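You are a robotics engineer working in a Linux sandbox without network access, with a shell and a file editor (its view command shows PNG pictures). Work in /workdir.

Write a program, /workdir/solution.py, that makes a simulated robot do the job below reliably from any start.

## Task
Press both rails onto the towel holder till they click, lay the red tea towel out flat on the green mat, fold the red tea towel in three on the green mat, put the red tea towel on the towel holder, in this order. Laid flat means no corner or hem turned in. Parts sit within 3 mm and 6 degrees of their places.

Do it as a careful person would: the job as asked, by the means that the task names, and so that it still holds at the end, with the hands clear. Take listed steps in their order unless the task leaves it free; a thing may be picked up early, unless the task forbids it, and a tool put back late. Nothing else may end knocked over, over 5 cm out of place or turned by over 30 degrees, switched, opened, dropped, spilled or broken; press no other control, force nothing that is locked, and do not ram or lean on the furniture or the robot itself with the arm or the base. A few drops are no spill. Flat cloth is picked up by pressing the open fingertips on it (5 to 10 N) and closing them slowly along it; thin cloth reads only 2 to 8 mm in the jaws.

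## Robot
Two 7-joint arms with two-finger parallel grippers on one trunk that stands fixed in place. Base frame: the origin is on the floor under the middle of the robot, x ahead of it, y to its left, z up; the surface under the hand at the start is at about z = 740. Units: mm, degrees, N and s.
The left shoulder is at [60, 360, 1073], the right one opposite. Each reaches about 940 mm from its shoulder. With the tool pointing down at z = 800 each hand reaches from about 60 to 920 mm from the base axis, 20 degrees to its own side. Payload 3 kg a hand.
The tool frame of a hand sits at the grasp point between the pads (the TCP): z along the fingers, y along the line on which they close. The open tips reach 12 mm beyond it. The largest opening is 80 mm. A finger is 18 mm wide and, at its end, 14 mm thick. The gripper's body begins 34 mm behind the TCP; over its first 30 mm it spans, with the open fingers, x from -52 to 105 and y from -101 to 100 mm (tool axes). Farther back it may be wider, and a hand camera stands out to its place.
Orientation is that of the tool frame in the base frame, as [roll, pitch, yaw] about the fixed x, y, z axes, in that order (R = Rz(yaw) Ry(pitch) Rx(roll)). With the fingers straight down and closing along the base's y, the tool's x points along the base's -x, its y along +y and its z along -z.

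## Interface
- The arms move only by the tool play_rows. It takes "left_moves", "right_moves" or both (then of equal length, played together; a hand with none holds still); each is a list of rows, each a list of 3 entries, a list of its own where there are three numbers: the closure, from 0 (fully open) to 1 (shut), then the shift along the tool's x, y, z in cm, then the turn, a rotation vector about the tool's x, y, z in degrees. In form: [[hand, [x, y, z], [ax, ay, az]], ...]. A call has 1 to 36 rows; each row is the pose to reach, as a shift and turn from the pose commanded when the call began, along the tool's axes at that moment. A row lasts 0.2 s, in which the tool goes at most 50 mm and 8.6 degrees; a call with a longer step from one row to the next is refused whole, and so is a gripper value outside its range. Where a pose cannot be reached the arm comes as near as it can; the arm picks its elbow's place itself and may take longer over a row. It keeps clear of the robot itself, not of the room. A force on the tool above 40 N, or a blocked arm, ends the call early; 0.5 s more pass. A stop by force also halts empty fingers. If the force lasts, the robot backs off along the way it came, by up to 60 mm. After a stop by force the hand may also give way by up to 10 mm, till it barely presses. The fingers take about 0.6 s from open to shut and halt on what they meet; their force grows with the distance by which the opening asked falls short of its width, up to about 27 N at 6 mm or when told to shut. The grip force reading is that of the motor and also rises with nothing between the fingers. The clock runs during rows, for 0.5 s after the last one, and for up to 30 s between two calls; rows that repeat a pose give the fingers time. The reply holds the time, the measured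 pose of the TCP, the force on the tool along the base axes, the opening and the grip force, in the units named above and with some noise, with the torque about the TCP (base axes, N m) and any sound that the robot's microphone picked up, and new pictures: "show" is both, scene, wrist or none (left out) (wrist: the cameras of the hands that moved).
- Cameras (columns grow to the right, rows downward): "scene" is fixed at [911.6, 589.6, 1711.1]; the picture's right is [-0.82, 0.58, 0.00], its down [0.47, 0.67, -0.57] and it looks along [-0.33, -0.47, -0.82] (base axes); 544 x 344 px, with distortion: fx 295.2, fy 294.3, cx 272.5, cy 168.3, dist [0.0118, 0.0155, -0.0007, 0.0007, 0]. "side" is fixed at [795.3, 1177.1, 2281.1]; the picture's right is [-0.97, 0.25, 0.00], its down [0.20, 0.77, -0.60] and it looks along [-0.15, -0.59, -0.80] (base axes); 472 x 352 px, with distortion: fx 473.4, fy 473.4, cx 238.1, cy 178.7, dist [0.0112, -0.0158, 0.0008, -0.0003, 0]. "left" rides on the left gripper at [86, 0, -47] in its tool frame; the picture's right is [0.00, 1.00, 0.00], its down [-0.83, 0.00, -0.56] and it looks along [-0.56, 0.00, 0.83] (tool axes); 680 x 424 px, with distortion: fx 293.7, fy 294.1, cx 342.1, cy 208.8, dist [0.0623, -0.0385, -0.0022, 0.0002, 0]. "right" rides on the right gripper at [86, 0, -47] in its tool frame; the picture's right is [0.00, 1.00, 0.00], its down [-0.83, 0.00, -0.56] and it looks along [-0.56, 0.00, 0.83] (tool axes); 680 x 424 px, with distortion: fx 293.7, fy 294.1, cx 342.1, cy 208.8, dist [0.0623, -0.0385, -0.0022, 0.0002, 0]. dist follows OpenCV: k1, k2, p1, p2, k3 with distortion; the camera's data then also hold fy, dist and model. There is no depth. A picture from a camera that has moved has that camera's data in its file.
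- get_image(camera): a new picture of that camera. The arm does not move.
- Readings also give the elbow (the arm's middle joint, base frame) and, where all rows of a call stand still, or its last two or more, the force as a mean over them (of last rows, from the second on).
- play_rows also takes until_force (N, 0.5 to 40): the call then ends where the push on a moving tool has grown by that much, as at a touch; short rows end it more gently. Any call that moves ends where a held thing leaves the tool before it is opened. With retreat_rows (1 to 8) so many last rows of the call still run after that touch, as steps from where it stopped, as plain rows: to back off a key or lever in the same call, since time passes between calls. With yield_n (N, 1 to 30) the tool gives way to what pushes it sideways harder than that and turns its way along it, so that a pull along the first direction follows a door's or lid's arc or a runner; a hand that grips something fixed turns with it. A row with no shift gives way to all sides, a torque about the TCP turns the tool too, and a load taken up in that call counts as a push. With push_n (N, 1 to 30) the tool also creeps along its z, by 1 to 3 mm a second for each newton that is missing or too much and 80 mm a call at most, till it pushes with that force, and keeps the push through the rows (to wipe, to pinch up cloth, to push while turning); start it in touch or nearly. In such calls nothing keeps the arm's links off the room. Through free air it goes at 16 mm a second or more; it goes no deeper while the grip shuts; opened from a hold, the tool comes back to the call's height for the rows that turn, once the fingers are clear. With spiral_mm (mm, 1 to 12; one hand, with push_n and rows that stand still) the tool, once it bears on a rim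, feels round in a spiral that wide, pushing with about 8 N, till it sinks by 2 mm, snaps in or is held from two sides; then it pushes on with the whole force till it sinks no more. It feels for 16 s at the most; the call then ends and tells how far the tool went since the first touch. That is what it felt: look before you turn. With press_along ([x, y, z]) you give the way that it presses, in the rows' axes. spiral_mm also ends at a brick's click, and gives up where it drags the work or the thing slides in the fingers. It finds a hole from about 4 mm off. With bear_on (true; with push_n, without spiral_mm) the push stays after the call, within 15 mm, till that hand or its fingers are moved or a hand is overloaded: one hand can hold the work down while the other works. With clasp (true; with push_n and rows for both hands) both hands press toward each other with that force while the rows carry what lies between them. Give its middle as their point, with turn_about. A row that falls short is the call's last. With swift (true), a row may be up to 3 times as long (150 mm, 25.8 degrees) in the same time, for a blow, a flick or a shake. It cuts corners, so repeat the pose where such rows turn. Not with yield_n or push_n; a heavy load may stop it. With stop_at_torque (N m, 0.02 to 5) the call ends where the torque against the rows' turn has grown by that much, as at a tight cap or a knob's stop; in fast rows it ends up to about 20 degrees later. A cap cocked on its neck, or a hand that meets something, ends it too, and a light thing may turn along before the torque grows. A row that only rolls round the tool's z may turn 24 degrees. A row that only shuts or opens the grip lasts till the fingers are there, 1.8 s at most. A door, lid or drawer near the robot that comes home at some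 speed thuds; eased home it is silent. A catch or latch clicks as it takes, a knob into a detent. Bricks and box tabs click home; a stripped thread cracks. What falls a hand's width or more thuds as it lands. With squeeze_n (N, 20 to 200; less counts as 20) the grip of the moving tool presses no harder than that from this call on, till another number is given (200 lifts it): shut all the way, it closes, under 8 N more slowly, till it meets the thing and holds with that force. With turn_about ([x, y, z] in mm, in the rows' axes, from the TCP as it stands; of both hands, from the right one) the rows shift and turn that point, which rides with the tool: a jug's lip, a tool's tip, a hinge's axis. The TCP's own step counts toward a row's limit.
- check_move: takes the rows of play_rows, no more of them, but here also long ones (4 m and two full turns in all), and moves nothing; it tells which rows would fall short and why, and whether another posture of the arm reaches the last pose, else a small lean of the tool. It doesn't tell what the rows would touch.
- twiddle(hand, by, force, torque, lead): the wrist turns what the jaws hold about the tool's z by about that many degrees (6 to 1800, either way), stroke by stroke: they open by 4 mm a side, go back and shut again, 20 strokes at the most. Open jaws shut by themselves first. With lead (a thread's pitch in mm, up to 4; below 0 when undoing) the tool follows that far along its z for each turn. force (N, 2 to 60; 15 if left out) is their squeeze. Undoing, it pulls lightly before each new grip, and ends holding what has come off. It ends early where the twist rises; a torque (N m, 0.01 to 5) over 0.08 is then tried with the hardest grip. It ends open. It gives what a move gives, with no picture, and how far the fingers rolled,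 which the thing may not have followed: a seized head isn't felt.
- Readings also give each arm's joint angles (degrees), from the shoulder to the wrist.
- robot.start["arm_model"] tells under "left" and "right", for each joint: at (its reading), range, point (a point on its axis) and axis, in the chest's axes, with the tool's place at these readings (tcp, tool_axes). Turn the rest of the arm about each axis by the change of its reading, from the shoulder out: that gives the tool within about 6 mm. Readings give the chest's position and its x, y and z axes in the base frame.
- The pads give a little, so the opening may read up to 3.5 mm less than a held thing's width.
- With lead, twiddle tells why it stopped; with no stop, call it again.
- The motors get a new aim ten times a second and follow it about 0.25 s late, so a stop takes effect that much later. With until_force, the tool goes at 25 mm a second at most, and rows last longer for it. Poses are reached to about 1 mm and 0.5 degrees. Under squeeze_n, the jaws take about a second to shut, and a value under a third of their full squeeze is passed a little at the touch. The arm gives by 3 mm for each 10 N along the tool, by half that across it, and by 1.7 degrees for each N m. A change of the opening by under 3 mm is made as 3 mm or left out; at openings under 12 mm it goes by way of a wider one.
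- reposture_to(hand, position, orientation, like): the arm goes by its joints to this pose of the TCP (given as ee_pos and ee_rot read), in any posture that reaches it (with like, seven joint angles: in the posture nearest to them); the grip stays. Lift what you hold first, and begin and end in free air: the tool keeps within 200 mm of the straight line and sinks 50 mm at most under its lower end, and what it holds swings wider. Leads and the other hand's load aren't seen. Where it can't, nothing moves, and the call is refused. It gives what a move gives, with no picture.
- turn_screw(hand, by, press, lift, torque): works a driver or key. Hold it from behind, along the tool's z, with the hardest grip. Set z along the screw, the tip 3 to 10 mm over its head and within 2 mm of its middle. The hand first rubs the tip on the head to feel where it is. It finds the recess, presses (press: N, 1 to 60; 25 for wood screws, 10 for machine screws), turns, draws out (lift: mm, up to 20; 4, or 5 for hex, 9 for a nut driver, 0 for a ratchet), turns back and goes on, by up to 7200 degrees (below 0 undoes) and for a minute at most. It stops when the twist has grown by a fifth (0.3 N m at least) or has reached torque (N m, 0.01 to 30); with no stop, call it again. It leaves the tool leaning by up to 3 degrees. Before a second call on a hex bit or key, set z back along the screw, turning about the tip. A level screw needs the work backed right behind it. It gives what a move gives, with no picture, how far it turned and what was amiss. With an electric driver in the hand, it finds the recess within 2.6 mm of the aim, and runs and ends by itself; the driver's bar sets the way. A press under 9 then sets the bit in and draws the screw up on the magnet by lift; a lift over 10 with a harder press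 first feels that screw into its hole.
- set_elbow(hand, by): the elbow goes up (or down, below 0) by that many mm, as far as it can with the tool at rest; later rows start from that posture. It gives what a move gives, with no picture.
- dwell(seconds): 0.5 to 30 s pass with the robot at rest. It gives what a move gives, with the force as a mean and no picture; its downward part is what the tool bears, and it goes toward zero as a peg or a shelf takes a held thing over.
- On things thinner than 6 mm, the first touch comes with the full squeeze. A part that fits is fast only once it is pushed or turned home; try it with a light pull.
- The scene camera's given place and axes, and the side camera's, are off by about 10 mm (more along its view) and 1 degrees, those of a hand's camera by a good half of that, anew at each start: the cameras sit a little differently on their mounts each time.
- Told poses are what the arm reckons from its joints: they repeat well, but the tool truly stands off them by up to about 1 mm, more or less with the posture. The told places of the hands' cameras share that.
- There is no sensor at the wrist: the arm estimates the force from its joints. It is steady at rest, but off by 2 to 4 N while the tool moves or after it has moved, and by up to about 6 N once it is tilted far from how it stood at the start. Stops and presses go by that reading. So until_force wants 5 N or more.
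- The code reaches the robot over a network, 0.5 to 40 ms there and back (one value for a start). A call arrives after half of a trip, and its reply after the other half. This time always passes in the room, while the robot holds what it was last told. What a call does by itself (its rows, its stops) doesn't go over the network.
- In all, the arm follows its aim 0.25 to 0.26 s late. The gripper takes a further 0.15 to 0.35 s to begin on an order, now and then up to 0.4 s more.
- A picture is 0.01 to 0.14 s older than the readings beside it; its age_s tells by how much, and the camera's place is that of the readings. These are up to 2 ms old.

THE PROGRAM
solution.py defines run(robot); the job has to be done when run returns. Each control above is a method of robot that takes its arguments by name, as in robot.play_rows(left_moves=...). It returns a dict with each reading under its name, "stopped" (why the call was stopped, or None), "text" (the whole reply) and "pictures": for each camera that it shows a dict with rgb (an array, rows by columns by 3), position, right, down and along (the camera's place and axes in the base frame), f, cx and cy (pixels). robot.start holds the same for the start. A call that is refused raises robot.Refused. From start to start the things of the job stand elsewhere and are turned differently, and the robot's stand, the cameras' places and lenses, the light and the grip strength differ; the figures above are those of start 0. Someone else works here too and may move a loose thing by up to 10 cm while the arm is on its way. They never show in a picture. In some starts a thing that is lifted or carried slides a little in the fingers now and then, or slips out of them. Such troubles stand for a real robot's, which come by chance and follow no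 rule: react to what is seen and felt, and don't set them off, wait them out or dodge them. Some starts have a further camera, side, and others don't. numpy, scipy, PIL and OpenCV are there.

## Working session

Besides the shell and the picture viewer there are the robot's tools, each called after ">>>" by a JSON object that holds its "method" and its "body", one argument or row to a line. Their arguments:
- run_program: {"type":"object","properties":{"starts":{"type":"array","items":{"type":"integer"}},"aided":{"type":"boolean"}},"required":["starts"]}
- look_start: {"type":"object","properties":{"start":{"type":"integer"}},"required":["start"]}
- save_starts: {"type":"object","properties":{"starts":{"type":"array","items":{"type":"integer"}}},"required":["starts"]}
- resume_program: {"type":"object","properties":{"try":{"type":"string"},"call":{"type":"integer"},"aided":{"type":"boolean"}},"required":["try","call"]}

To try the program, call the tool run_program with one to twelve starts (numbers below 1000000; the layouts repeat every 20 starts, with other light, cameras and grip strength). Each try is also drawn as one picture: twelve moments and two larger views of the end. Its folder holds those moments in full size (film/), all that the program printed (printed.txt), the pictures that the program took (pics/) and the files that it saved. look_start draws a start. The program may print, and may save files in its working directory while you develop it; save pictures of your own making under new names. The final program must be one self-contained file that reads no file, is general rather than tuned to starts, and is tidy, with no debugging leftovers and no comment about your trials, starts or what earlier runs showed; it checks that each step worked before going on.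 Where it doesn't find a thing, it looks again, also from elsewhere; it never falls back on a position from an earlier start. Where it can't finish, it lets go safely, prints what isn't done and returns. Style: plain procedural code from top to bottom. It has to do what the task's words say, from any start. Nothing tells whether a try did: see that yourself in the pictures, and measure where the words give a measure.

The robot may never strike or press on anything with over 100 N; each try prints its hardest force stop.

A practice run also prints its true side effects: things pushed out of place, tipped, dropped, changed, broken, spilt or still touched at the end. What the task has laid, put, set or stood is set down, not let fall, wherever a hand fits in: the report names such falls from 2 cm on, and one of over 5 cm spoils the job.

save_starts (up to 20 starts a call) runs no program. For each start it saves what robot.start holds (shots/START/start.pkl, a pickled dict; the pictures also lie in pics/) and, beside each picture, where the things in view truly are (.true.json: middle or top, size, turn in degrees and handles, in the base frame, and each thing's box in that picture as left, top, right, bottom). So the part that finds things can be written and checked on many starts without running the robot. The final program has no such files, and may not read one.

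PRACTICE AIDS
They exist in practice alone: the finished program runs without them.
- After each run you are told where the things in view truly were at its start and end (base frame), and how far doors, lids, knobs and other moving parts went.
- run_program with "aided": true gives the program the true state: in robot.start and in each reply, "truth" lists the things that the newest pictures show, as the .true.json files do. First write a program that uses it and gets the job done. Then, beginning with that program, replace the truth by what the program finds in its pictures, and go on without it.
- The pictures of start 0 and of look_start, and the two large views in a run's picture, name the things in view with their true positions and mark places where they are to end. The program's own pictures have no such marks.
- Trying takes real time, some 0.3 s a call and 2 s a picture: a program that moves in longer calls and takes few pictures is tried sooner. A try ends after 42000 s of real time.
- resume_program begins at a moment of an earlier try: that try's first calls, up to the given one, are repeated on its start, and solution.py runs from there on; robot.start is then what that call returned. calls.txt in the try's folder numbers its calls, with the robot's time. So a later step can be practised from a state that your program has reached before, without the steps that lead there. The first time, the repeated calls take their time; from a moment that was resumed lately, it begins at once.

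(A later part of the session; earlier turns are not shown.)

View /tmp/a.png

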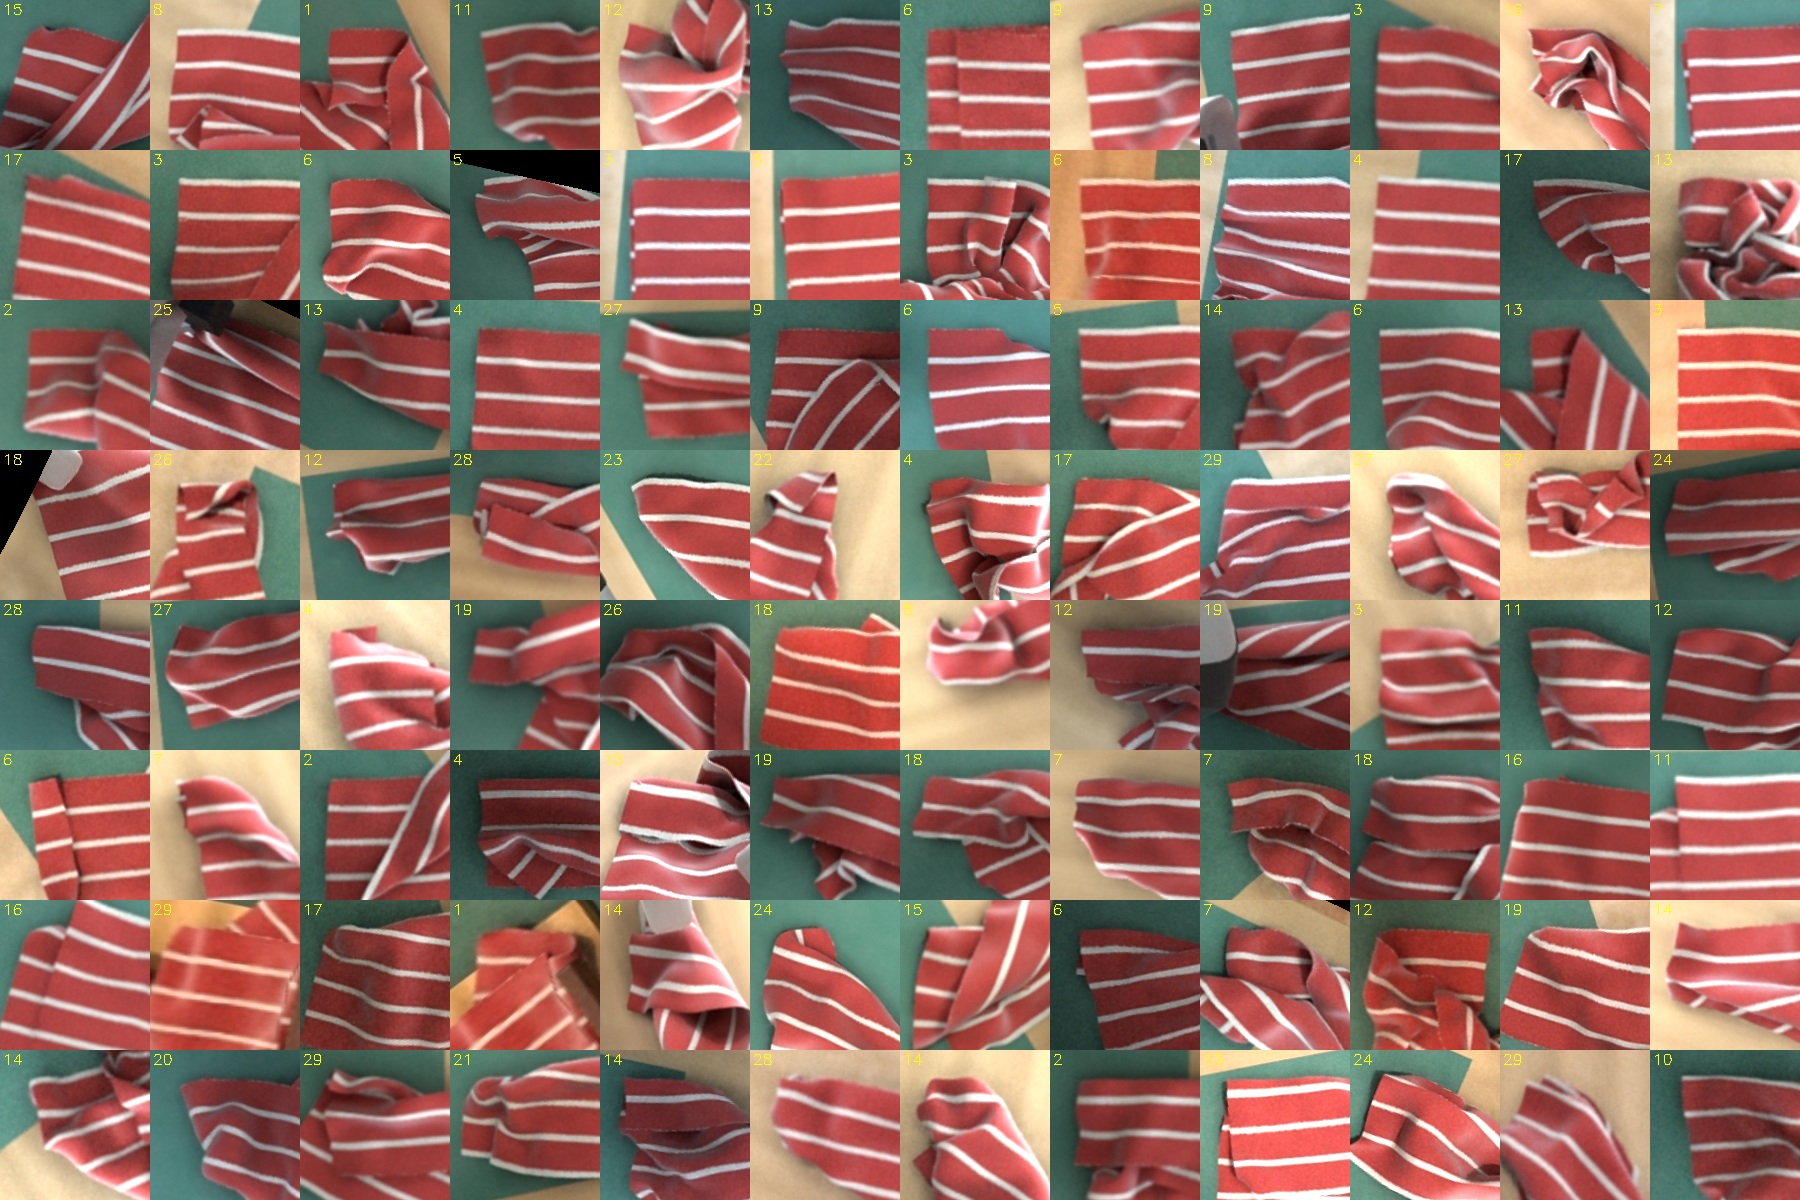

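```bash
cd /workdir; wc -l src/*; cat build.sh; cat src/10_head.py src/20_motion.py
```

```text
   68 src/10_head.py
  267 src/20_motion.py
  240 src/30_vision.py
  328 src/40_rails.py
  243 src/50_cloth_vision.py
  305 src/60_cloth.py
   62 src/90_run.py
 1513 total
#!/bin/bash
# build.sh [dev [run-file]]
cd /workdir
if [ "$1" = dev ]; then
  { cat src/[1-8]*.py; cat ${2:-src/90_run.py}; echo "TRACE = 'survey look_at_holder take_bar mount_rail stand_up draw_from_wall slide_holder pull_plan look_at_towel hem_to_draw draw_hem move_holder choose_hem pinch grip_tip grip_corner take_other_end hang_and_trail hang hang_and_lay open_out lay_flat fold_towel lies_flat lies_folded scoop lay_end carry_stack stow_towel on_holder do_job'.split()"; cat dev/hooks.py; } > solution.py
else cat src/[1-9]*.py > solution.py; fi
python3 -m py_compile solution.py && wc -l solution.py
"""Mounts the rails on the towel holder, spreads and folds the tea towel, and lays it on the holder.

Lengths are in mm and angles in degrees, in the robot's base frame.
"""
import itertools

import cv2
import numpy as np
from scipy.optimize import least_squares
from scipy.spatial.transform import Rotation

TABLE = 740.0
MAT = (340.0, 510.0, 0.0)           # sizes: along a thing's own axis, across it, height
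BOARD = (310.0, 220.0, 14.0)
BAR = (220.0, 18.0, 18.0)
BOARD_TOP = TABLE + BOARD[2]
FOOT = 30.0                         # a rail's bar stands on two feet of this height
BAR_HEIGHT = BOARD_TOP + FOOT + BAR[2] / 2
SEATED = BAR_HEIGHT - 6             # the tool's height when it holds a mounted rail
SEAT = 100.0                        # from the holder's axis to a row of pegs
FEELING = [(0, 0, 0), (0, 1.7, 0), (0, -1.7, 0), (1.7, 0, 0), (-1.7, 0, 0), (0, 0, 1), (0, 0, -1), (1.7, 1.7, 0),
           (-1.7, -1.7, 0), (1.7, -1.7, 0), (-1.7, 1.7, 0), (0, 3.4, 0), (0, -3.4, 0), (3.4, 0, 0), (-3.4, 0, 0)]
FEET = 70.0                         # from a rail's middle to its feet
WALL = 640.0                        # how far the table reaches to the right of the mat's middle
FRONT = 215.0                       # and how far toward the robot
FROM_INSIDE = 80.0                  # yaws round this one keep the right wrist away from the wall
LONG, SHORT = 450.0, 280.0          # the towel's hems
FOLDING = [(-10, 298), (160, 140), (112, 127), (68, 92), (42, 50), (33, 23)]      # from the lowest hem: onward, up
LANDING = [(14, 62), (14, 57), (13, 48), (9, 36), (4, 24), (0, 16)]                # from where a held hem lands: onward, up
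ONE_LAYER = 3.9                     # the most that the jaws read on a single layer of cloth
KINKED, MISSING = 30, 60            # misfits given to a corner that lacks only its tip, and to one that doesn't show
RED = -1.15                         # tint level below which the towel begins
HANDS = ('left', 'right')
CAMERAS_OUT = {'left': -90, 'right': 90}      # yaws of two hands that hold cloth side by side
SHOULDER = {'left': np.array([60.0, 360.0, 1073.0]), 'right': np.array([60.0, -360.0, 1073.0])}
USUAL_POSTURE = {'left': [-20, -25, 0, 140, 0, 65, -20], 'right': [0, -25, 0, 140, 0, 65, 0]}

state = {}                          # latest readings, grip orders and camera corrections


# ---------------------------------------------------------------- geometry

def unit(v):
    v = np.asarray(v, float)
    return v / max(np.linalg.norm(v), 1e-9)


def heading(v):
    return float(np.degrees(np.arctan2(v[1], v[0])))


def way(angle):
    return np.array([np.cos(np.radians(angle)), np.sin(np.radians(angle))])


def nearest_turn(angle, wanted, period=180):
    return (angle - wanted + period / 2) % period - period / 2 + wanted


def at(xy, z):
    return np.array([xy[0], xy[1], z], float)


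def down(yaw=0.0, pitch=0.0, roll=0.0):
    """Fingers down, the camera's side away from `yaw`; pitch tips the fingers back under the camera."""
    return Rotation.from_euler('ZYX', [yaw, pitch, roll], degrees=True).as_matrix() @ np.diag([-1.0, 1.0, -1.0])


# ---------------------------------------------------------------- moving

def pose(hand):
    readings = state['readings']
    return (np.array(readings[hand + '_ee_pos'], float),
            Rotation.from_euler('xyz', readings[hand + '_ee_rot'], degrees=True).as_matrix())


def gap(hand):
    return state['readings'][hand + '_width']


def holds(*hands):
    return all(gap(hand) > 1.0 and state['opening'][hand] == 0 for hand in hands)


def spare_reach(hand, position, axes):
    """How much farther the arm could stretch or fold at this pose of the tool."""
    arm = position - 207 * axes[:, 2] - SHOULDER[hand]
    along = arm @ axes[:, 2]
    wrist = np.hypot(np.linalg.norm(arm - along * axes[:, 2]) - 88, along)
    return min(705 - wrist, wrist - 255)


def easy_yaw(hand, xy):
    """The yaw at which the wrist is near the middle of its range."""
    return heading(xy[:2] - SHOULDER[hand][:2]) + (-30 if hand == 'left' else 30)


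def within_turn(hand, xy, yaw):
    return abs(nearest_turn(yaw - easy_yaw(hand, xy), 0, 360)) < 148


def yaw_of(axes):
    return heading(axes[:2, 1]) - 90


def spun(axes, angle):
    return Rotation.from_euler('z', angle, degrees=True).as_matrix() @ axes


def leanings(hand, position, yaw):
    """Poses with the fingers down but pointing more and more outward or inward."""
    outward = unit(position[:2] - SHOULDER[hand][:2])
    return [(position, Rotation.from_rotvec([lean * outward[1], -lean * outward[0], 0], degrees=True).as_matrix() @ down(yaw))
            for lean in sorted(range(-30, 46, 5), key=abs)]


def over_rails(xy, yaw, camera_side=116):
    """Whether the gripper's body, out to that far on the camera's side, is over a rail with the fingers at these places."""
    over = np.zeros(np.size(xy) // 2, bool)
    for rail, along in itertools.product(state['rails'], np.linspace(-BAR[0] / 2, BAR[0] / 2, 9)):
        offset = np.reshape(xy, (-1, 2)) - rail['xy'] - along * way(rail['yaw'])
        over |= (offset @ way(yaw) > -64) & (offset @ way(yaw) < camera_side) & (np.abs(offset @ way(yaw + 90)) < 113)
    return over


def pitchings(hand, position, yaw):
    """Poses with the fingertips level and the hand pitched more and more, as far as table and rails allow."""
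    cramped = position[2] < 780 and over_rails(position[:2], yaw)[0]
    return [(position, down(yaw, pitch)) for pitch in (0, -5, 5, -10, 10, -15, 15, -19, 20, 25, 30) if pitch > 15 or not cramped]


def arm_shape(hand, position, axes):
    """The wrist's bend at this pose with the elbow up, and rows of middle and radius that stand for arm and gripper."""
    flange = position - 207 * axes[:, 2]
    arm = flange - SHOULDER[hand]
    outward = unit(arm - (arm @ axes[:, 2]) * axes[:, 2])
    wrist = flange - 88 * outward
    line, length = unit(wrist - SHOULDER[hand]), np.clip(np.linalg.norm(wrist - SHOULDER[hand]), 150, 715)
    along = (327 ** 2 - 393 ** 2 + length ** 2) / (2 * length)
    elbow = SHOULDER[hand] + along * line + np.sqrt(327 ** 2 - along ** 2) * unit([0, 0, 1] - line[2] * line)
    inner = np.cross(axes[:, 2], outward) * (1 if hand == 'left' else -1)
    balls = [(elbow + s * (wrist - elbow) + aside * inner, radius) for s, aside, radius in
             ((0, 0, 70), (0.2, 0, 62), (0.4, 15, 62), (0.55, 65, 42), (0.7, 80, 38), (0.85, 80, 42), (1, 80, 52), (1, 0, 52))]
    balls += [(position - back * axes[:, 2], 46) for back in (115, 160, 205, 250)]
    balls += [(position + axes @ [x, y, -62], 35) for x, y in ((0, -70), (0, -25), (0, 25), (0, 70), (72, 0), (-22, 0))]
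    return (heading([(wrist - elbow) @ axes[:, 2], (wrist - elbow) @ outward]) - 12,
            np.array([np.r_[middle, radius] for middle, radius in balls]))


def arm_gap(one, other):
    return (np.linalg.norm(one[:, None, :3] - other[:, :3], axis=2) - one[:, None, 3] - other[:, 3]).min()


def easiest(options):
    """Of each hand's poses the first that lie within reach and keep the arms apart, and by how much they miss that.

    A nearly straight wrist is avoided too, since the forearm may roll over there.
    """
    rated = [[(min(spare_reach(hand, *option) - 8, 0), rank, *arm_shape(hand, *option), option)
              for rank, option in enumerate(poses)] for hand, poses in options.items()]
    best = None
    for choice in itertools.product(*rated):
        misses, ranks, bends, balls, poses = zip(*choice)
        miss = sum(misses) + (min(arm_gap(*balls) - 35, 0) if len(balls) == 2 else 0)
        merit = miss - 0.1 * sum(ranks) + 0.1 * sum(min(bend - 14, 0) for bend in bends)
        if best is None or merit > best[0]:
            best = merit, dict(zip(options, poses)), -miss
    return best[1:]


def leaning(hand, position, yaw):
    return easiest({hand: leanings(hand, position, yaw)})[0][hand]


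def pitched(hand, position, yaw):
    return easiest({hand: pitchings(hand, position, yaw)})[0][hand]


def play(robot, rows, **options):
    """Plays rows of (position, axes, opening) in the base frame, one list for each hand that moves."""
    moves = {}
    for hand, poses in rows.items():
        start, axes = pose(hand)
        moves[hand + '_moves'] = [[float(1 - opening / 80), ((position - start) @ axes / 10).tolist(),
                                   Rotation.from_matrix(axes.T @ turned).as_rotvec(degrees=True).tolist()]
                                  for position, turned, opening in poses]
    reply = state['readings'] = robot.play_rows(**moves, **options)
    for hand, poses in rows.items():
        state['opening'][hand] = poses[-1][2]
    heard = ' '.join(line for line in reply['text'].splitlines() if line.startswith('heard'))
    state['clicks'] += 'snap' in heard or 'click' in heard
    state['popped'] |= 'pop' in heard
    return not reply['stopped']


def travel(robot, step=45, rest=0, **named):
    """Takes hands through equally many waypoints (position, axes[, opening]); False if it was stopped."""
    routes = {hand: named.pop(hand) for hand in HANDS if hand in named}
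    last = {hand: pose(hand) + (state['opening'][hand],) for hand in routes}
    rows = {hand: [] for hand in routes}
    for goals in zip(*routes.values()):
        goals = {hand: (tuple(goal) + last[hand][2:])[:3] for hand, goal in zip(routes, goals)}
        shifts = {hand: goal[0] - last[hand][0] for hand, goal in goals.items()}
        turns = {hand: Rotation.from_matrix(last[hand][1].T @ goal[1]).as_rotvec() for hand, goal in goals.items()}
        count = int(0.99 + max(max(np.linalg.norm(shifts[hand]) / step, np.degrees(np.linalg.norm(turns[hand])) / 8)
                               for hand in routes))
        for hand, goal in goals.items():
            rows[hand] += [(last[hand][0] + s * shifts[hand],
                            last[hand][1] @ Rotation.from_rotvec(s * turns[hand]).as_matrix(), goal[2])
                           for s in np.arange(1, count + 1) / count]
        last = goals
    rows = {hand: poses + [last[hand]] * max(rest, not poses) for hand, poses in rows.items()}
    if not play(robot, {hand: poses[:36] for hand, poses in rows.items()}, **named):
        return False
    remaining = {hand: poses[36:] for hand, poses in rows.items() if len(poses) > 36}
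    return not remaining or travel(robot, 49, **remaining, **named)


def lift_off(robot, hands):
    """Takes the fingertips off what they press on, slowly at first so that it doesn't spring."""
    here = {hand: pose(hand) + (state['opening'][hand],) for hand in hands}
    play(robot, {hand: [(position + [0, 0, rise], axes, opening) for rise in (1.5, 3, 5, 12, 40, 80)]
                 for hand, (position, axes, opening) in here.items()})


def let_go(robot, hands, opening=50, rise=70):
    here = {hand: pose(hand) for hand in hands}
    play(robot, {hand: [(position, axes, opening)] for hand, (position, axes) in here.items()})
    travel(robot, **{hand: [(position + [0, 0, 15], axes), (position + [0, 0, rise], axes)]
                     for hand, (position, axes) in here.items()})


def press_and_slide(robot, touch, axes, shift, opening, force):
    """Presses the right fingertips on a thing and slides it over the table."""
    if not go_alone(robot, 'right', (touch + [0, 0, 90], axes, opening)):
        return
    travel(robot, right=[(touch + [0, 0, 12], axes)])
    travel(robot, step=4, until_force=6, right=[(touch - [0, 0, 8], axes)])
    position = pose('right')[0]
    steps = np.r_[0, 0, 0, np.linspace(0, 1, 2 + min(int(np.linalg.norm(shift) / 10), 28)), 1, 1]
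    play(robot, {'right': [(position + s * at(shift, 0), axes, opening) for s in steps]}, push_n=force)
    lift_off(robot, ['right'])


def parked(hand):
    return at((400, 480 if hand == 'left' else -370), 1060), down(0, 10), 14


def viewpoint(hand, xy, yaw, height):
    """The pose from which the hand's camera sees a place on the table past the nearly shut fingers."""
    for pitch in range(23, -26, -4):
        axes = down(yaw, pitch)
        sight = axes @ [-0.39, 0, 0.92]
        position = at(xy, TABLE) + sight * height / sight[2] - axes @ [86, 0, -47]
        if spare_reach(hand, position, axes) > 10:
            break
    return position, axes, 14


def raise_elbow(robot, hand):
    """Brings an elbow that has swung out sideways back over the arm."""
    outward = unit(pose(hand)[0][:2] - SHOULDER[hand][:2])
    elbow = np.array(state['readings'][hand + '_elbow'])[:2] - SHOULDER[hand][:2]
    if abs(elbow @ [-outward[1], outward[0]]) > 140:
        state['readings'] = robot.set_elbow(hand=hand, by=250)


def unroll(robot, hand):
    """Parks an empty hand by way of its joints if its forearm has rolled over; True if it did."""
    if abs(state['readings'][hand + '_joint angles'][4]) < 115 or holds(hand):
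        return False
    position, axes = pose(hand)
    travel(robot, **{hand: [(at(position, max(position[2], 900)), axes, 14)]})
    position, axes, _ = parked(hand)
    try:
        state['readings'] = robot.reposture_to(hand=hand, position=position.tolist(), like=USUAL_POSTURE[hand],
                                               orientation=Rotation.from_matrix(axes).as_euler('xyz', degrees=True).tolist())
    except robot.Refused:
        return False
    return True


def drawn_apart(places):
    """The two hands' places, moved out to their own sides till one arm can pass the other."""
    left, right = places['left'], places['right']
    low = min(right[1], max((left[1] + right[1]) / 2 - 170, -400))
    return {hand: np.array([max(places[hand][0], 370), y, places[hand][2]])
            for hand, y in zip(HANDS, (max(left[1], low + 340), low))}


def route_between(goals):
    """Waypoints to one pose for each hand: above the rails, clear of each other and with the wrists within their range."""
    starts = {hand: at(pose(hand)[0], max(pose(hand)[0][2], 850)) for hand in goals}
    leaving, nearing = starts, {hand: at(goal[0], max(goal[0][2], 850)) for hand, goal in goals.items()}
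    if len(goals) == 2:
        leaving, nearing = drawn_apart(leaving), drawn_apart(nearing)
    routes = {}
    for hand, goal in goals.items():
        position, axes = pose(hand)
        turn = (nearest_turn(yaw_of(goal[1]), easy_yaw(hand, goal[0]), 360)
                - nearest_turn(yaw_of(axes), easy_yaw(hand, position), 360))
        halfway = Rotation.from_matrix([spun(axes, turn / 2), spun(goal[1], -turn / 2)]).mean().as_matrix()
        routes[hand] = [(starts[hand], axes), (leaving[hand], axes), ((leaving[hand] + nearing[hand]) / 2, halfway, goal[2]),
                        (nearing[hand], goal[1]), goal]
    return routes


def go(robot, **goals):
    """Moves empty hands to one pose each; False if they didn't get there."""
    for _ in range(2):
        arrived = travel(robot, rest=1, **route_between(goals))
        for hand in goals:
            raise_elbow(robot, hand)
        if not any([unroll(robot, hand) for hand in goals]):
            break
    return arrived and all(np.linalg.norm(pose(hand)[0] - goal[0]) < 25 for hand, goal in goals.items())


def go_alone(robot, hand, goal):
    """Moves one hand to a pose while the other, unless it holds something, stands aside."""
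    other = HANDS[hand == 'left']
    if holds(other) or np.linalg.norm(pose(other)[0] - parked(other)[0]) < 30:
        return go(robot, **{hand: goal})
    return go(robot, **{hand: goal, other: parked(other)})


def photo(robot, hand):
    return make_view(robot.get_image(camera=hand)['pictures'][hand], hand, *pose(hand), gap(hand))


def look(robot, hand, xy, yaw, height):
    go_alone(robot, hand, viewpoint(hand, xy, yaw, height))
    return photo(robot, hand)
```

```bash
cd /workdir; cat src/60_cloth.py
```

```text
# ---------------------------------------------------------------- handling the towel

def touch_down(robot, poses, opening):
    """Brings the open fingertips down to these poses on the cloth."""
    farthest = max(touch[0] for touch, _ in poses.values())
    above = {hand: (touch + [0, 0, 45 if touch[0] < farthest - 100 else 95], axes, opening)
             for hand, (touch, axes) in poses.items()}
    if not (go(robot, **above) if len(above) == 2 else go_alone(robot, *next(iter(above.items())))):
        return False
    return travel(robot, **{hand: [(touch + [0, 0, rise], axes) for rise in (30, 18, 8, 0)]
                            for hand, (touch, axes) in poses.items()})


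def pinch(robot, spots, opening=60):
    """Presses the open fingertips on the cloth and shuts them along it."""
    if not touch_down(robot, pinch_poses(spots)[0], opening):
        return False
    play(robot, {hand: [pose(hand) + (width,) for width in (opening, opening, opening, opening, 0, 0)] for hand in spots},
         push_n=8)
    travel(robot, rest=1, **{hand: [(pose(hand)[0] + [0, 0, 12], pose(hand)[1])] for hand in spots})
    return holds(*spots)


def draw_hem(robot, spots, shifts):
    """Presses the open fingertips on a hem and slides it over the mat, which pulls the ridges out of the towel."""
    lasts, _ = pinch_poses({hand: (xy + shifts[hand], yaw) for hand, (xy, yaw) in spots.items()})
    if touch_down(robot, {hand: (last - at(shifts[hand], 0), axes) for hand, (last, axes) in lasts.items()}, 60):
        steps = np.r_[0, 0, 0, 0, np.linspace(0.05, 1, 9), 1]
        play(robot, {hand: [(pose(hand)[0] + s * at(shift, 0), pose(hand)[1], 60) for s in steps]
                     for hand, shift in shifts.items()}, push_n=7)
    lift_off(robot, HANDS)


def put_down(robot):
    """Lowers whatever cloth is still held to the table, away from its edge and from the holder, and opens both hands."""
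    high = [hand for hand in HANDS if holds(hand) and pose(hand)[0][2] > surface(pose(hand)[0][:2]) + 45]
    if high:
        middle = state['mat']['xy']
        places = np.array([pose(hand)[0] for hand in high])
        shift = np.array([np.clip(middle[0] + 20, 500, 640) - places[:, 0].mean(), max(middle[1] - 150 - places[:, 1].min(), 0), 0])
        for hand in HANDS:
            if hand not in high and not holds(hand):
                go(robot, **{hand: parked(hand)})
        for step in (40, 20):
            routes = {hand: [leaning(hand, place + shift, yaw_of(pose(hand)[1])),
                             pitched(hand, at(place + shift, TABLE + 28), yaw_of(pose(hand)[1]))]
                      for hand, place in zip(high, places)}
            if max(pose(hand)[0][2] for hand in high) > TABLE + 45:
                travel(robot, step=step, **routes)
                places = np.array([pose(hand)[0] for hand in high])
                shift = np.array([40, 0, 0])
    shut = [hand for hand in HANDS if state['opening'][hand] == 0]
    if shut:
        let_go(robot, shut, 60)


def grip_tip(robot, hand, towel, toward):
    """Pinches the part of the towel that stands out farthest that way."""
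    for attempt in range(3):
        tip = towel['points'][np.argmax(towel['points'] @ toward)]
        inward = unit(towel['points'][np.linalg.norm(towel['points'] - tip, axis=1) < 60].mean(0) - tip)
        spot = pinch_spot(towel, hand, tip + (10 + 25 * attempt) * inward, easy_yaw(hand, tip), 75)
        if not spot:
            break
        if pinch(robot, {hand: spot}, opening=60 + 6 * attempt):
            return True
        let_go(robot, [hand], 60)
        towel = spot_towel(look(robot, hand, tip + 60 * inward, 0, 400))
        if not towel:
            break
    return False


def grip_corner(robot, hand, towel, corners):
    """Pinches the first of these corners that proves a single layer and returns it; the last one tried stays held."""
    spots = [(corner, corner_spot(towel, hand, corner)) for corner in corners]
    for corner, spot in [(corner, spot) for corner, spot in spots if spot][:2]:
        if state['opening'][hand] == 0:
            let_go(robot, [hand], 60)
        if pinch(robot, {hand: spot}) and gap(hand) < ONE_LAYER:
            return corner
    return None


def hang_and_trail(robot, hand):
    """Lets the towel hang from one hand, then lays it in a band along the mat; returns where the band begins."""
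    middle = state['mat']['xy']
    side = 1 if hand == 'left' else -1
    begin = np.array([np.clip(middle[0] - 20, 470, 570), middle[1] / 2 - 60 if hand == 'left' else 170])
    position, axes = pose(hand)
    high, low = at(begin, 1275), at(begin + [0, side * (510 if hand == 'left' else 290)], 775)
    lifted = at(position, 1050) + 0.3 * at(begin - position[:2], 0)
    route = [(position + [0, 0, 60], axes), leaning(hand, lifted, easy_yaw(hand, lifted)), leaning(hand, high, 0)]
    if travel(robot, rest=3, **{hand: route}) and holds(hand) and travel(robot, **{hand: [pitched(hand, low, 0)]}):
        return begin if holds(hand) else None
    return None


def carry_both(robot, turns, places, **options):
    """Takes both hands through (middle, z, half their distance, yaw), each turned by its own angle from that yaw."""
    route = []
    for middle, z, half, yaw in places:
        tilted = pitchings if z < 800 else leanings
        route.append(easiest({hand: tilted(hand, at(middle + side * half * way(yaw + 90), z), yaw + turns[hand])
                              for hand, side in zip(HANDS, (1, -1))})[0])
    if not travel(robot, **options, **{hand: [poses[hand] for poses in route] for hand in HANDS}):
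        return False
    return holds(*HANDS) and all(np.linalg.norm(pose(hand)[0] - route[-1][hand][0]) < 25 for hand in HANDS)


def between_hands():
    """The middle between the hands, half their distance, and the way they face."""
    left, right = pose('left')[0][:2], pose('right')[0][:2]
    return (left + right) / 2, np.linalg.norm(left - right) / 2, nearest_turn(heading(left - right) - 90, 0, 360)


def hang(robot, turns, place, top, widest):
    """Lifts what both hands hold till it hangs free over a place and draws it taut; half its width, or None if it slipped."""
    middle, half, yaw = between_hands()
    half = min(half, widest - 15)
    if not carry_both(robot, turns, [(middle + s * (place - middle), z, half, yaw * turned) for s, z, turned in
                                     ((0.1, 830, 0.8), (0.45, (top + 860) / 2, 0.4), (0.85, top + 15, 0), (1, top, 0))],
                      step=40, rest=1):
        return None
    slack = carry_both(robot, turns, [(place, top, widest, 0)], step=5, until_force=5)
    return between_hands()[1] - (0 if slack else 3) if holds(*HANDS) else None


def hang_and_lay(robot, turns, widest, hanging, end, onward):
    """Lets the towel hang from both hands and lays it along x till they are at `end`, or as far on as it needs.

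    The hands come down a little backward at last, so that the hem which sticks out below them falls outward.
    """
    begin = np.array([np.clip(end[0] - onward * (hanging + 30), max(350, state['mat']['xy'][0] - FRONT + 10), 850), end[1]])
    end = np.array([max(end[0], begin[0] + hanging - 14), end[1]]) if onward > 0 else end
    half = hang(robot, turns, begin, TABLE + hanging + 55, widest)
    route = [(begin + [onward * 12, 0], TABLE + hanging + 12, half, 0)]
    route += [(end + [onward * past, 0], TABLE + height, half, 0) for past, height in LANDING]
    return bool(half) and carry_both(robot, turns, route, step=35)


def lay_flat(robot, onward):
    """Lays the towel on the mat from the long hem whose corners the hands hold."""
    middle = state['mat']['xy']
    if hang_and_lay(robot, CAMERAS_OUT, LONG / 2 - 8, 225, np.array([max(middle[0] + onward * 100, 375), middle[1]]), onward):
        let_go(robot, HANDS, 70)


def take_anywhere(robot, towel, attempt):
    """Pinches a tip of the towel, on another side from one attempt to the next; returns the hand, or None."""
    hand = 'left' if towel['xy'][1] > state['mat']['xy'][1] - 120 else 'right'
    outward = towel['rim'] - towel['xy']
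    merit = np.linalg.norm(outward, axis=1) * (attempt % 3 < 2) + 0.3 * outward @ way(90 + 130 * attempt * (hand == 'left'))
    merit -= 500 * np.array([spare_reach(hand, at(xy, TABLE + 14), down(0, -15)) < 0 for xy in towel['rim']])
    return hand if grip_tip(robot, hand, towel, unit(outward[np.argmax(merit)])) else None


def take_other_end(robot, first, xy):
    """With the left hand at one corner, the right one takes the other corner of that long hem, if it shows.

    Returns the towel as seen, and that corner if it is held.
    """
    towel = spot_towel(look(robot, 'right', xy, 0, 400))
    held = pose('left')[0][:2]
    mates = [corner for corner in (true_corners(towel) if towel else []) if corner['white'] == first['white']
             and unit(held - corner['xy']) @ corner['long'] > 0.9 and 320 < np.linalg.norm(held - corner['xy']) < 480]
    return towel, grip_corner(robot, 'right', towel, mates)


def open_out(robot, towel, attempt):
    """Works toward holding both corners of a long hem and lays the towel from them; returns the way of that, or 0.

    Hung by any part and trailed, the towel tends to show a corner. Held there and at the far end, it hangs
    folded on its diagonal, and laid down like that it shows the two other corners.
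    """
    first = attempt % 3 < 2 and grip_corner(robot, 'left', towel, true_corners(towel))
    hand = 'left' if holds('left') else take_anywhere(robot, towel, attempt)
    begin = hang_and_trail(robot, hand) if hand else None
    if begin is None or not first:
        return 0
    towel, second = take_other_end(robot, first, begin + [0, 110])
    if not second:
        if not towel or not holds('right') and not grip_tip(robot, 'right', towel, way(-90)):
            return 0
        middle, onward = state['mat']['xy'], -trailing_way('left', first)
        end = np.array([max(middle[0] - 150, 420) if onward < 0 else middle[0] + 100, middle[1] / 2 + 40])
        turns = dict(CAMERAS_OUT, right=nearest_turn(yaw_of(pose('right')[1]) - between_hands()[2], 60, 360))
        if not hang_and_lay(robot, turns, 240, 245, end, onward):
            return 0
        let_go(robot, ['right'], 60)
        _, second = take_other_end(robot, first, np.array([pose('left')[0][0] - 130 * onward, end[1] - 70]))
    if not second:
        return 0
    onward = min(trailing_way('left', first), trailing_way('right', second))
    lay_flat(robot, onward)
    return onward


def spread_towel(robot, xy):
    """Works the towel till it lies flat on the mat; returns how it lies then."""
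    last_way, attempts, lays, draws = 0, 0, 0, 0
    for _ in range(36):
        towel = look_at_towel(robot, xy)
        if not towel or lies_flat(towel, lays // 2):
            return towel
        if state['board']['xy'][1] > clear_place()[1] + 35 and np.linalg.norm(towel['xy'] - state['board']['xy']) > 200:
            if not move_holder(robot, clear_place()):
                break
            continue
        drawing = hem_to_draw(towel, last_way) if draws < 2 else None
        hem = choose_hem(towel, last_way) if lays % 6 < 5 and not drawing else None
        if drawing:
            draw_hem(robot, *drawing)
            draws += 1
        elif hem:
            spots, last_way = hem
            lays, draws = lays + 1, 0
            if pinch(robot, spots, 56):
                lay_flat(robot, last_way)
        else:
            last_way, draws = open_out(robot, towel, attempts), 0
            attempts, lays = 0 if last_way else attempts + 1, lays + (last_way != 0 or lays % 6 == 5)
        put_down(robot)
        xy = state['mat']['xy'] + [20, 20 if last_way or drawing else 150]
    return None


def fold_towel(robot, towel, attempt):
    """Lifts the towel at a third of its length, lays its long end on the mat and the two other thirds back over that."""
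    choices = fold_pinches(towel)
    if not choices or not pinch(robot, choices[attempt % len(choices)]):
        return False
    held, _, facing = between_hands()
    onward = -np.sign((towel['xy'] - held) @ way(facing)) * way(0)
    middle = state['mat']['xy']
    hem = middle + [np.clip(520 - middle[0], -50, 50), 80] - LONG / 6 * onward
    half = hang(robot, CAMERAS_OUT, hem - 25 * onward, TABLE + 320, SHORT / 2)
    if not half or not carry_both(robot, CAMERAS_OUT, [(hem + along * onward, TABLE + height, half, 0)
                                                       for along, height in FOLDING], step=20):
        return False
    here = {hand: pose(hand) for hand in HANDS}
    play(robot, {hand: [(position + at(-onward * shift, rise), axes, 30) for shift, rise in
                        ((0, 0), (13, 1), (26, 2), (38, 3), (47, 20), (47, 60))]
                 for hand, (position, axes) in here.items()})
    return True


def carry_plan(towel):
    """Which end of the folded towel to take and at which yaw, and the way and yaw for laying it on the holder."""
    middle, _, _, angle = outline_box(towel)
    strip = towel['points'][np.abs((towel['points'] - middle) @ way(angle + 90)) < 15] - middle
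    board, plans = state['board'], []
    for lead, onward, flip in itertools.product((angle, angle + 180), (board['yaw'], board['yaw'] + 180), (-90, 90)):
        grip = middle + ((strip @ way(lead)).max() - 36) * way(lead)
        begin, end = (board['xy'] + s * way(onward) for s in (-140, 145))
        yaws = [nearest_turn(course + flip, easy_yaw('right', xy), 360) for course, xy in ((lead, grip), (onward, end))]
        strain = max(abs(yaw - easy_yaw('right', xy)) for yaw, xy in zip(yaws, (grip, end)))
        spare = min(spare_reach('right', at(xy, z), down(0)) for xy, z in
                    ((grip, TABLE + 20), (begin, BOARD_TOP + 265), (end, BOARD_TOP + 20)))
        room = min(room_at_wall(xy, yaws[1]) for xy in (begin, end)) - 10 - 200 * over_rails(grip, yaws[0])[0]
        plans.append((min(spare, 10) + 3 * min(room, 0) - max(strain, 90) - 0.05 * abs(yaws[1] - yaws[0]),
                      (grip, way(lead), yaws[0], way(onward), yaws[1])))
    return max(plans, key=lambda item: item[0])[1]


def scoop(robot, grip, outward, yaw):
    """Pinches the folded towel with one fingertip on the mat just past its end, which turns all layers up between the pads."""
    axes = down(yaw, 0, -2.5 * np.sign(outward @ way(yaw + 90)))
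    if not go_alone(robot, 'right', (at(grip, TABLE + 70), axes, 80)):
        return False
    travel(robot, right=[(at(grip, TABLE + z), axes) for z in (45, 33, 24, 17)])
    play(robot, {'right': [pose('right') + (width,) for width in (80, 80, 80, 70, 60, 50, 40, 30, 20, 10, 0, 0)]}, push_n=10)
    travel(robot, step=25, rest=1, right=[(at(grip, TABLE + 30), axes), (at(grip - 25 * outward, TABLE + 100), axes)])
    return holds('right')


def lay_end(robot, xy, onward, yaw):
    """Draws the held end of the folded towel down to a place, and lets the part between the pads fall onward."""
    z, axes = surface(xy) + 19, down(yaw, 10)
    route = [(at(xy - back * onward, z + rise), axes) for back, rise in ((45, 40), (12, 14), (0, 0))]
    if not travel(robot, step=25, rest=1, right=route) or not holds('right'):
        return False
    play(robot, {'right': [(at(xy + on * onward, z + rise), axes, width) for on, rise, width in
                           ((0, 0, 70), (4, 1, 70), (12, 2, 70), (20, 3, 70), (20, 3, 70), (26, 18, 70), (42, 28, 70), (50, 70, 70))]})
    return True


def carry_stack(robot, towel):
    """Lifts the folded towel by one end and draws it onto the holder between the rails; False if it slipped."""
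    grip, outward, yaw, onward, last_yaw = carry_plan(towel)
    if not scoop(robot, grip, outward, yaw):
        return False
    if not 3.3 < gap('right') < 7:
        lay_end(robot, grip + 5 * outward, outward, yaw)
        return False
    middle, end = towel['xy'], state['board']['xy'] + 92 * onward
    top, begin = BAR_HEIGHT + 275, end - 228 * onward
    route = [(at(middle, top - 70), yaw)]
    route += [(at(middle + s * (begin - middle), top), yaw + s * (last_yaw - yaw)) for s in np.sin(np.linspace(0, np.pi / 2, 21)) ** 2]
    route += [(at(begin, BOARD_TOP + 265), last_yaw)]
    if not travel(robot, step=35, rest=5, right=[leaning('right', place, turn) for place, turn in route]) or not holds('right'):
        return False
    travel(robot, step=25, right=[(at(begin + 12 * onward, BOARD_TOP + 222), down(last_yaw, 10))])
    return lay_end(robot, end, onward, last_yaw)
```

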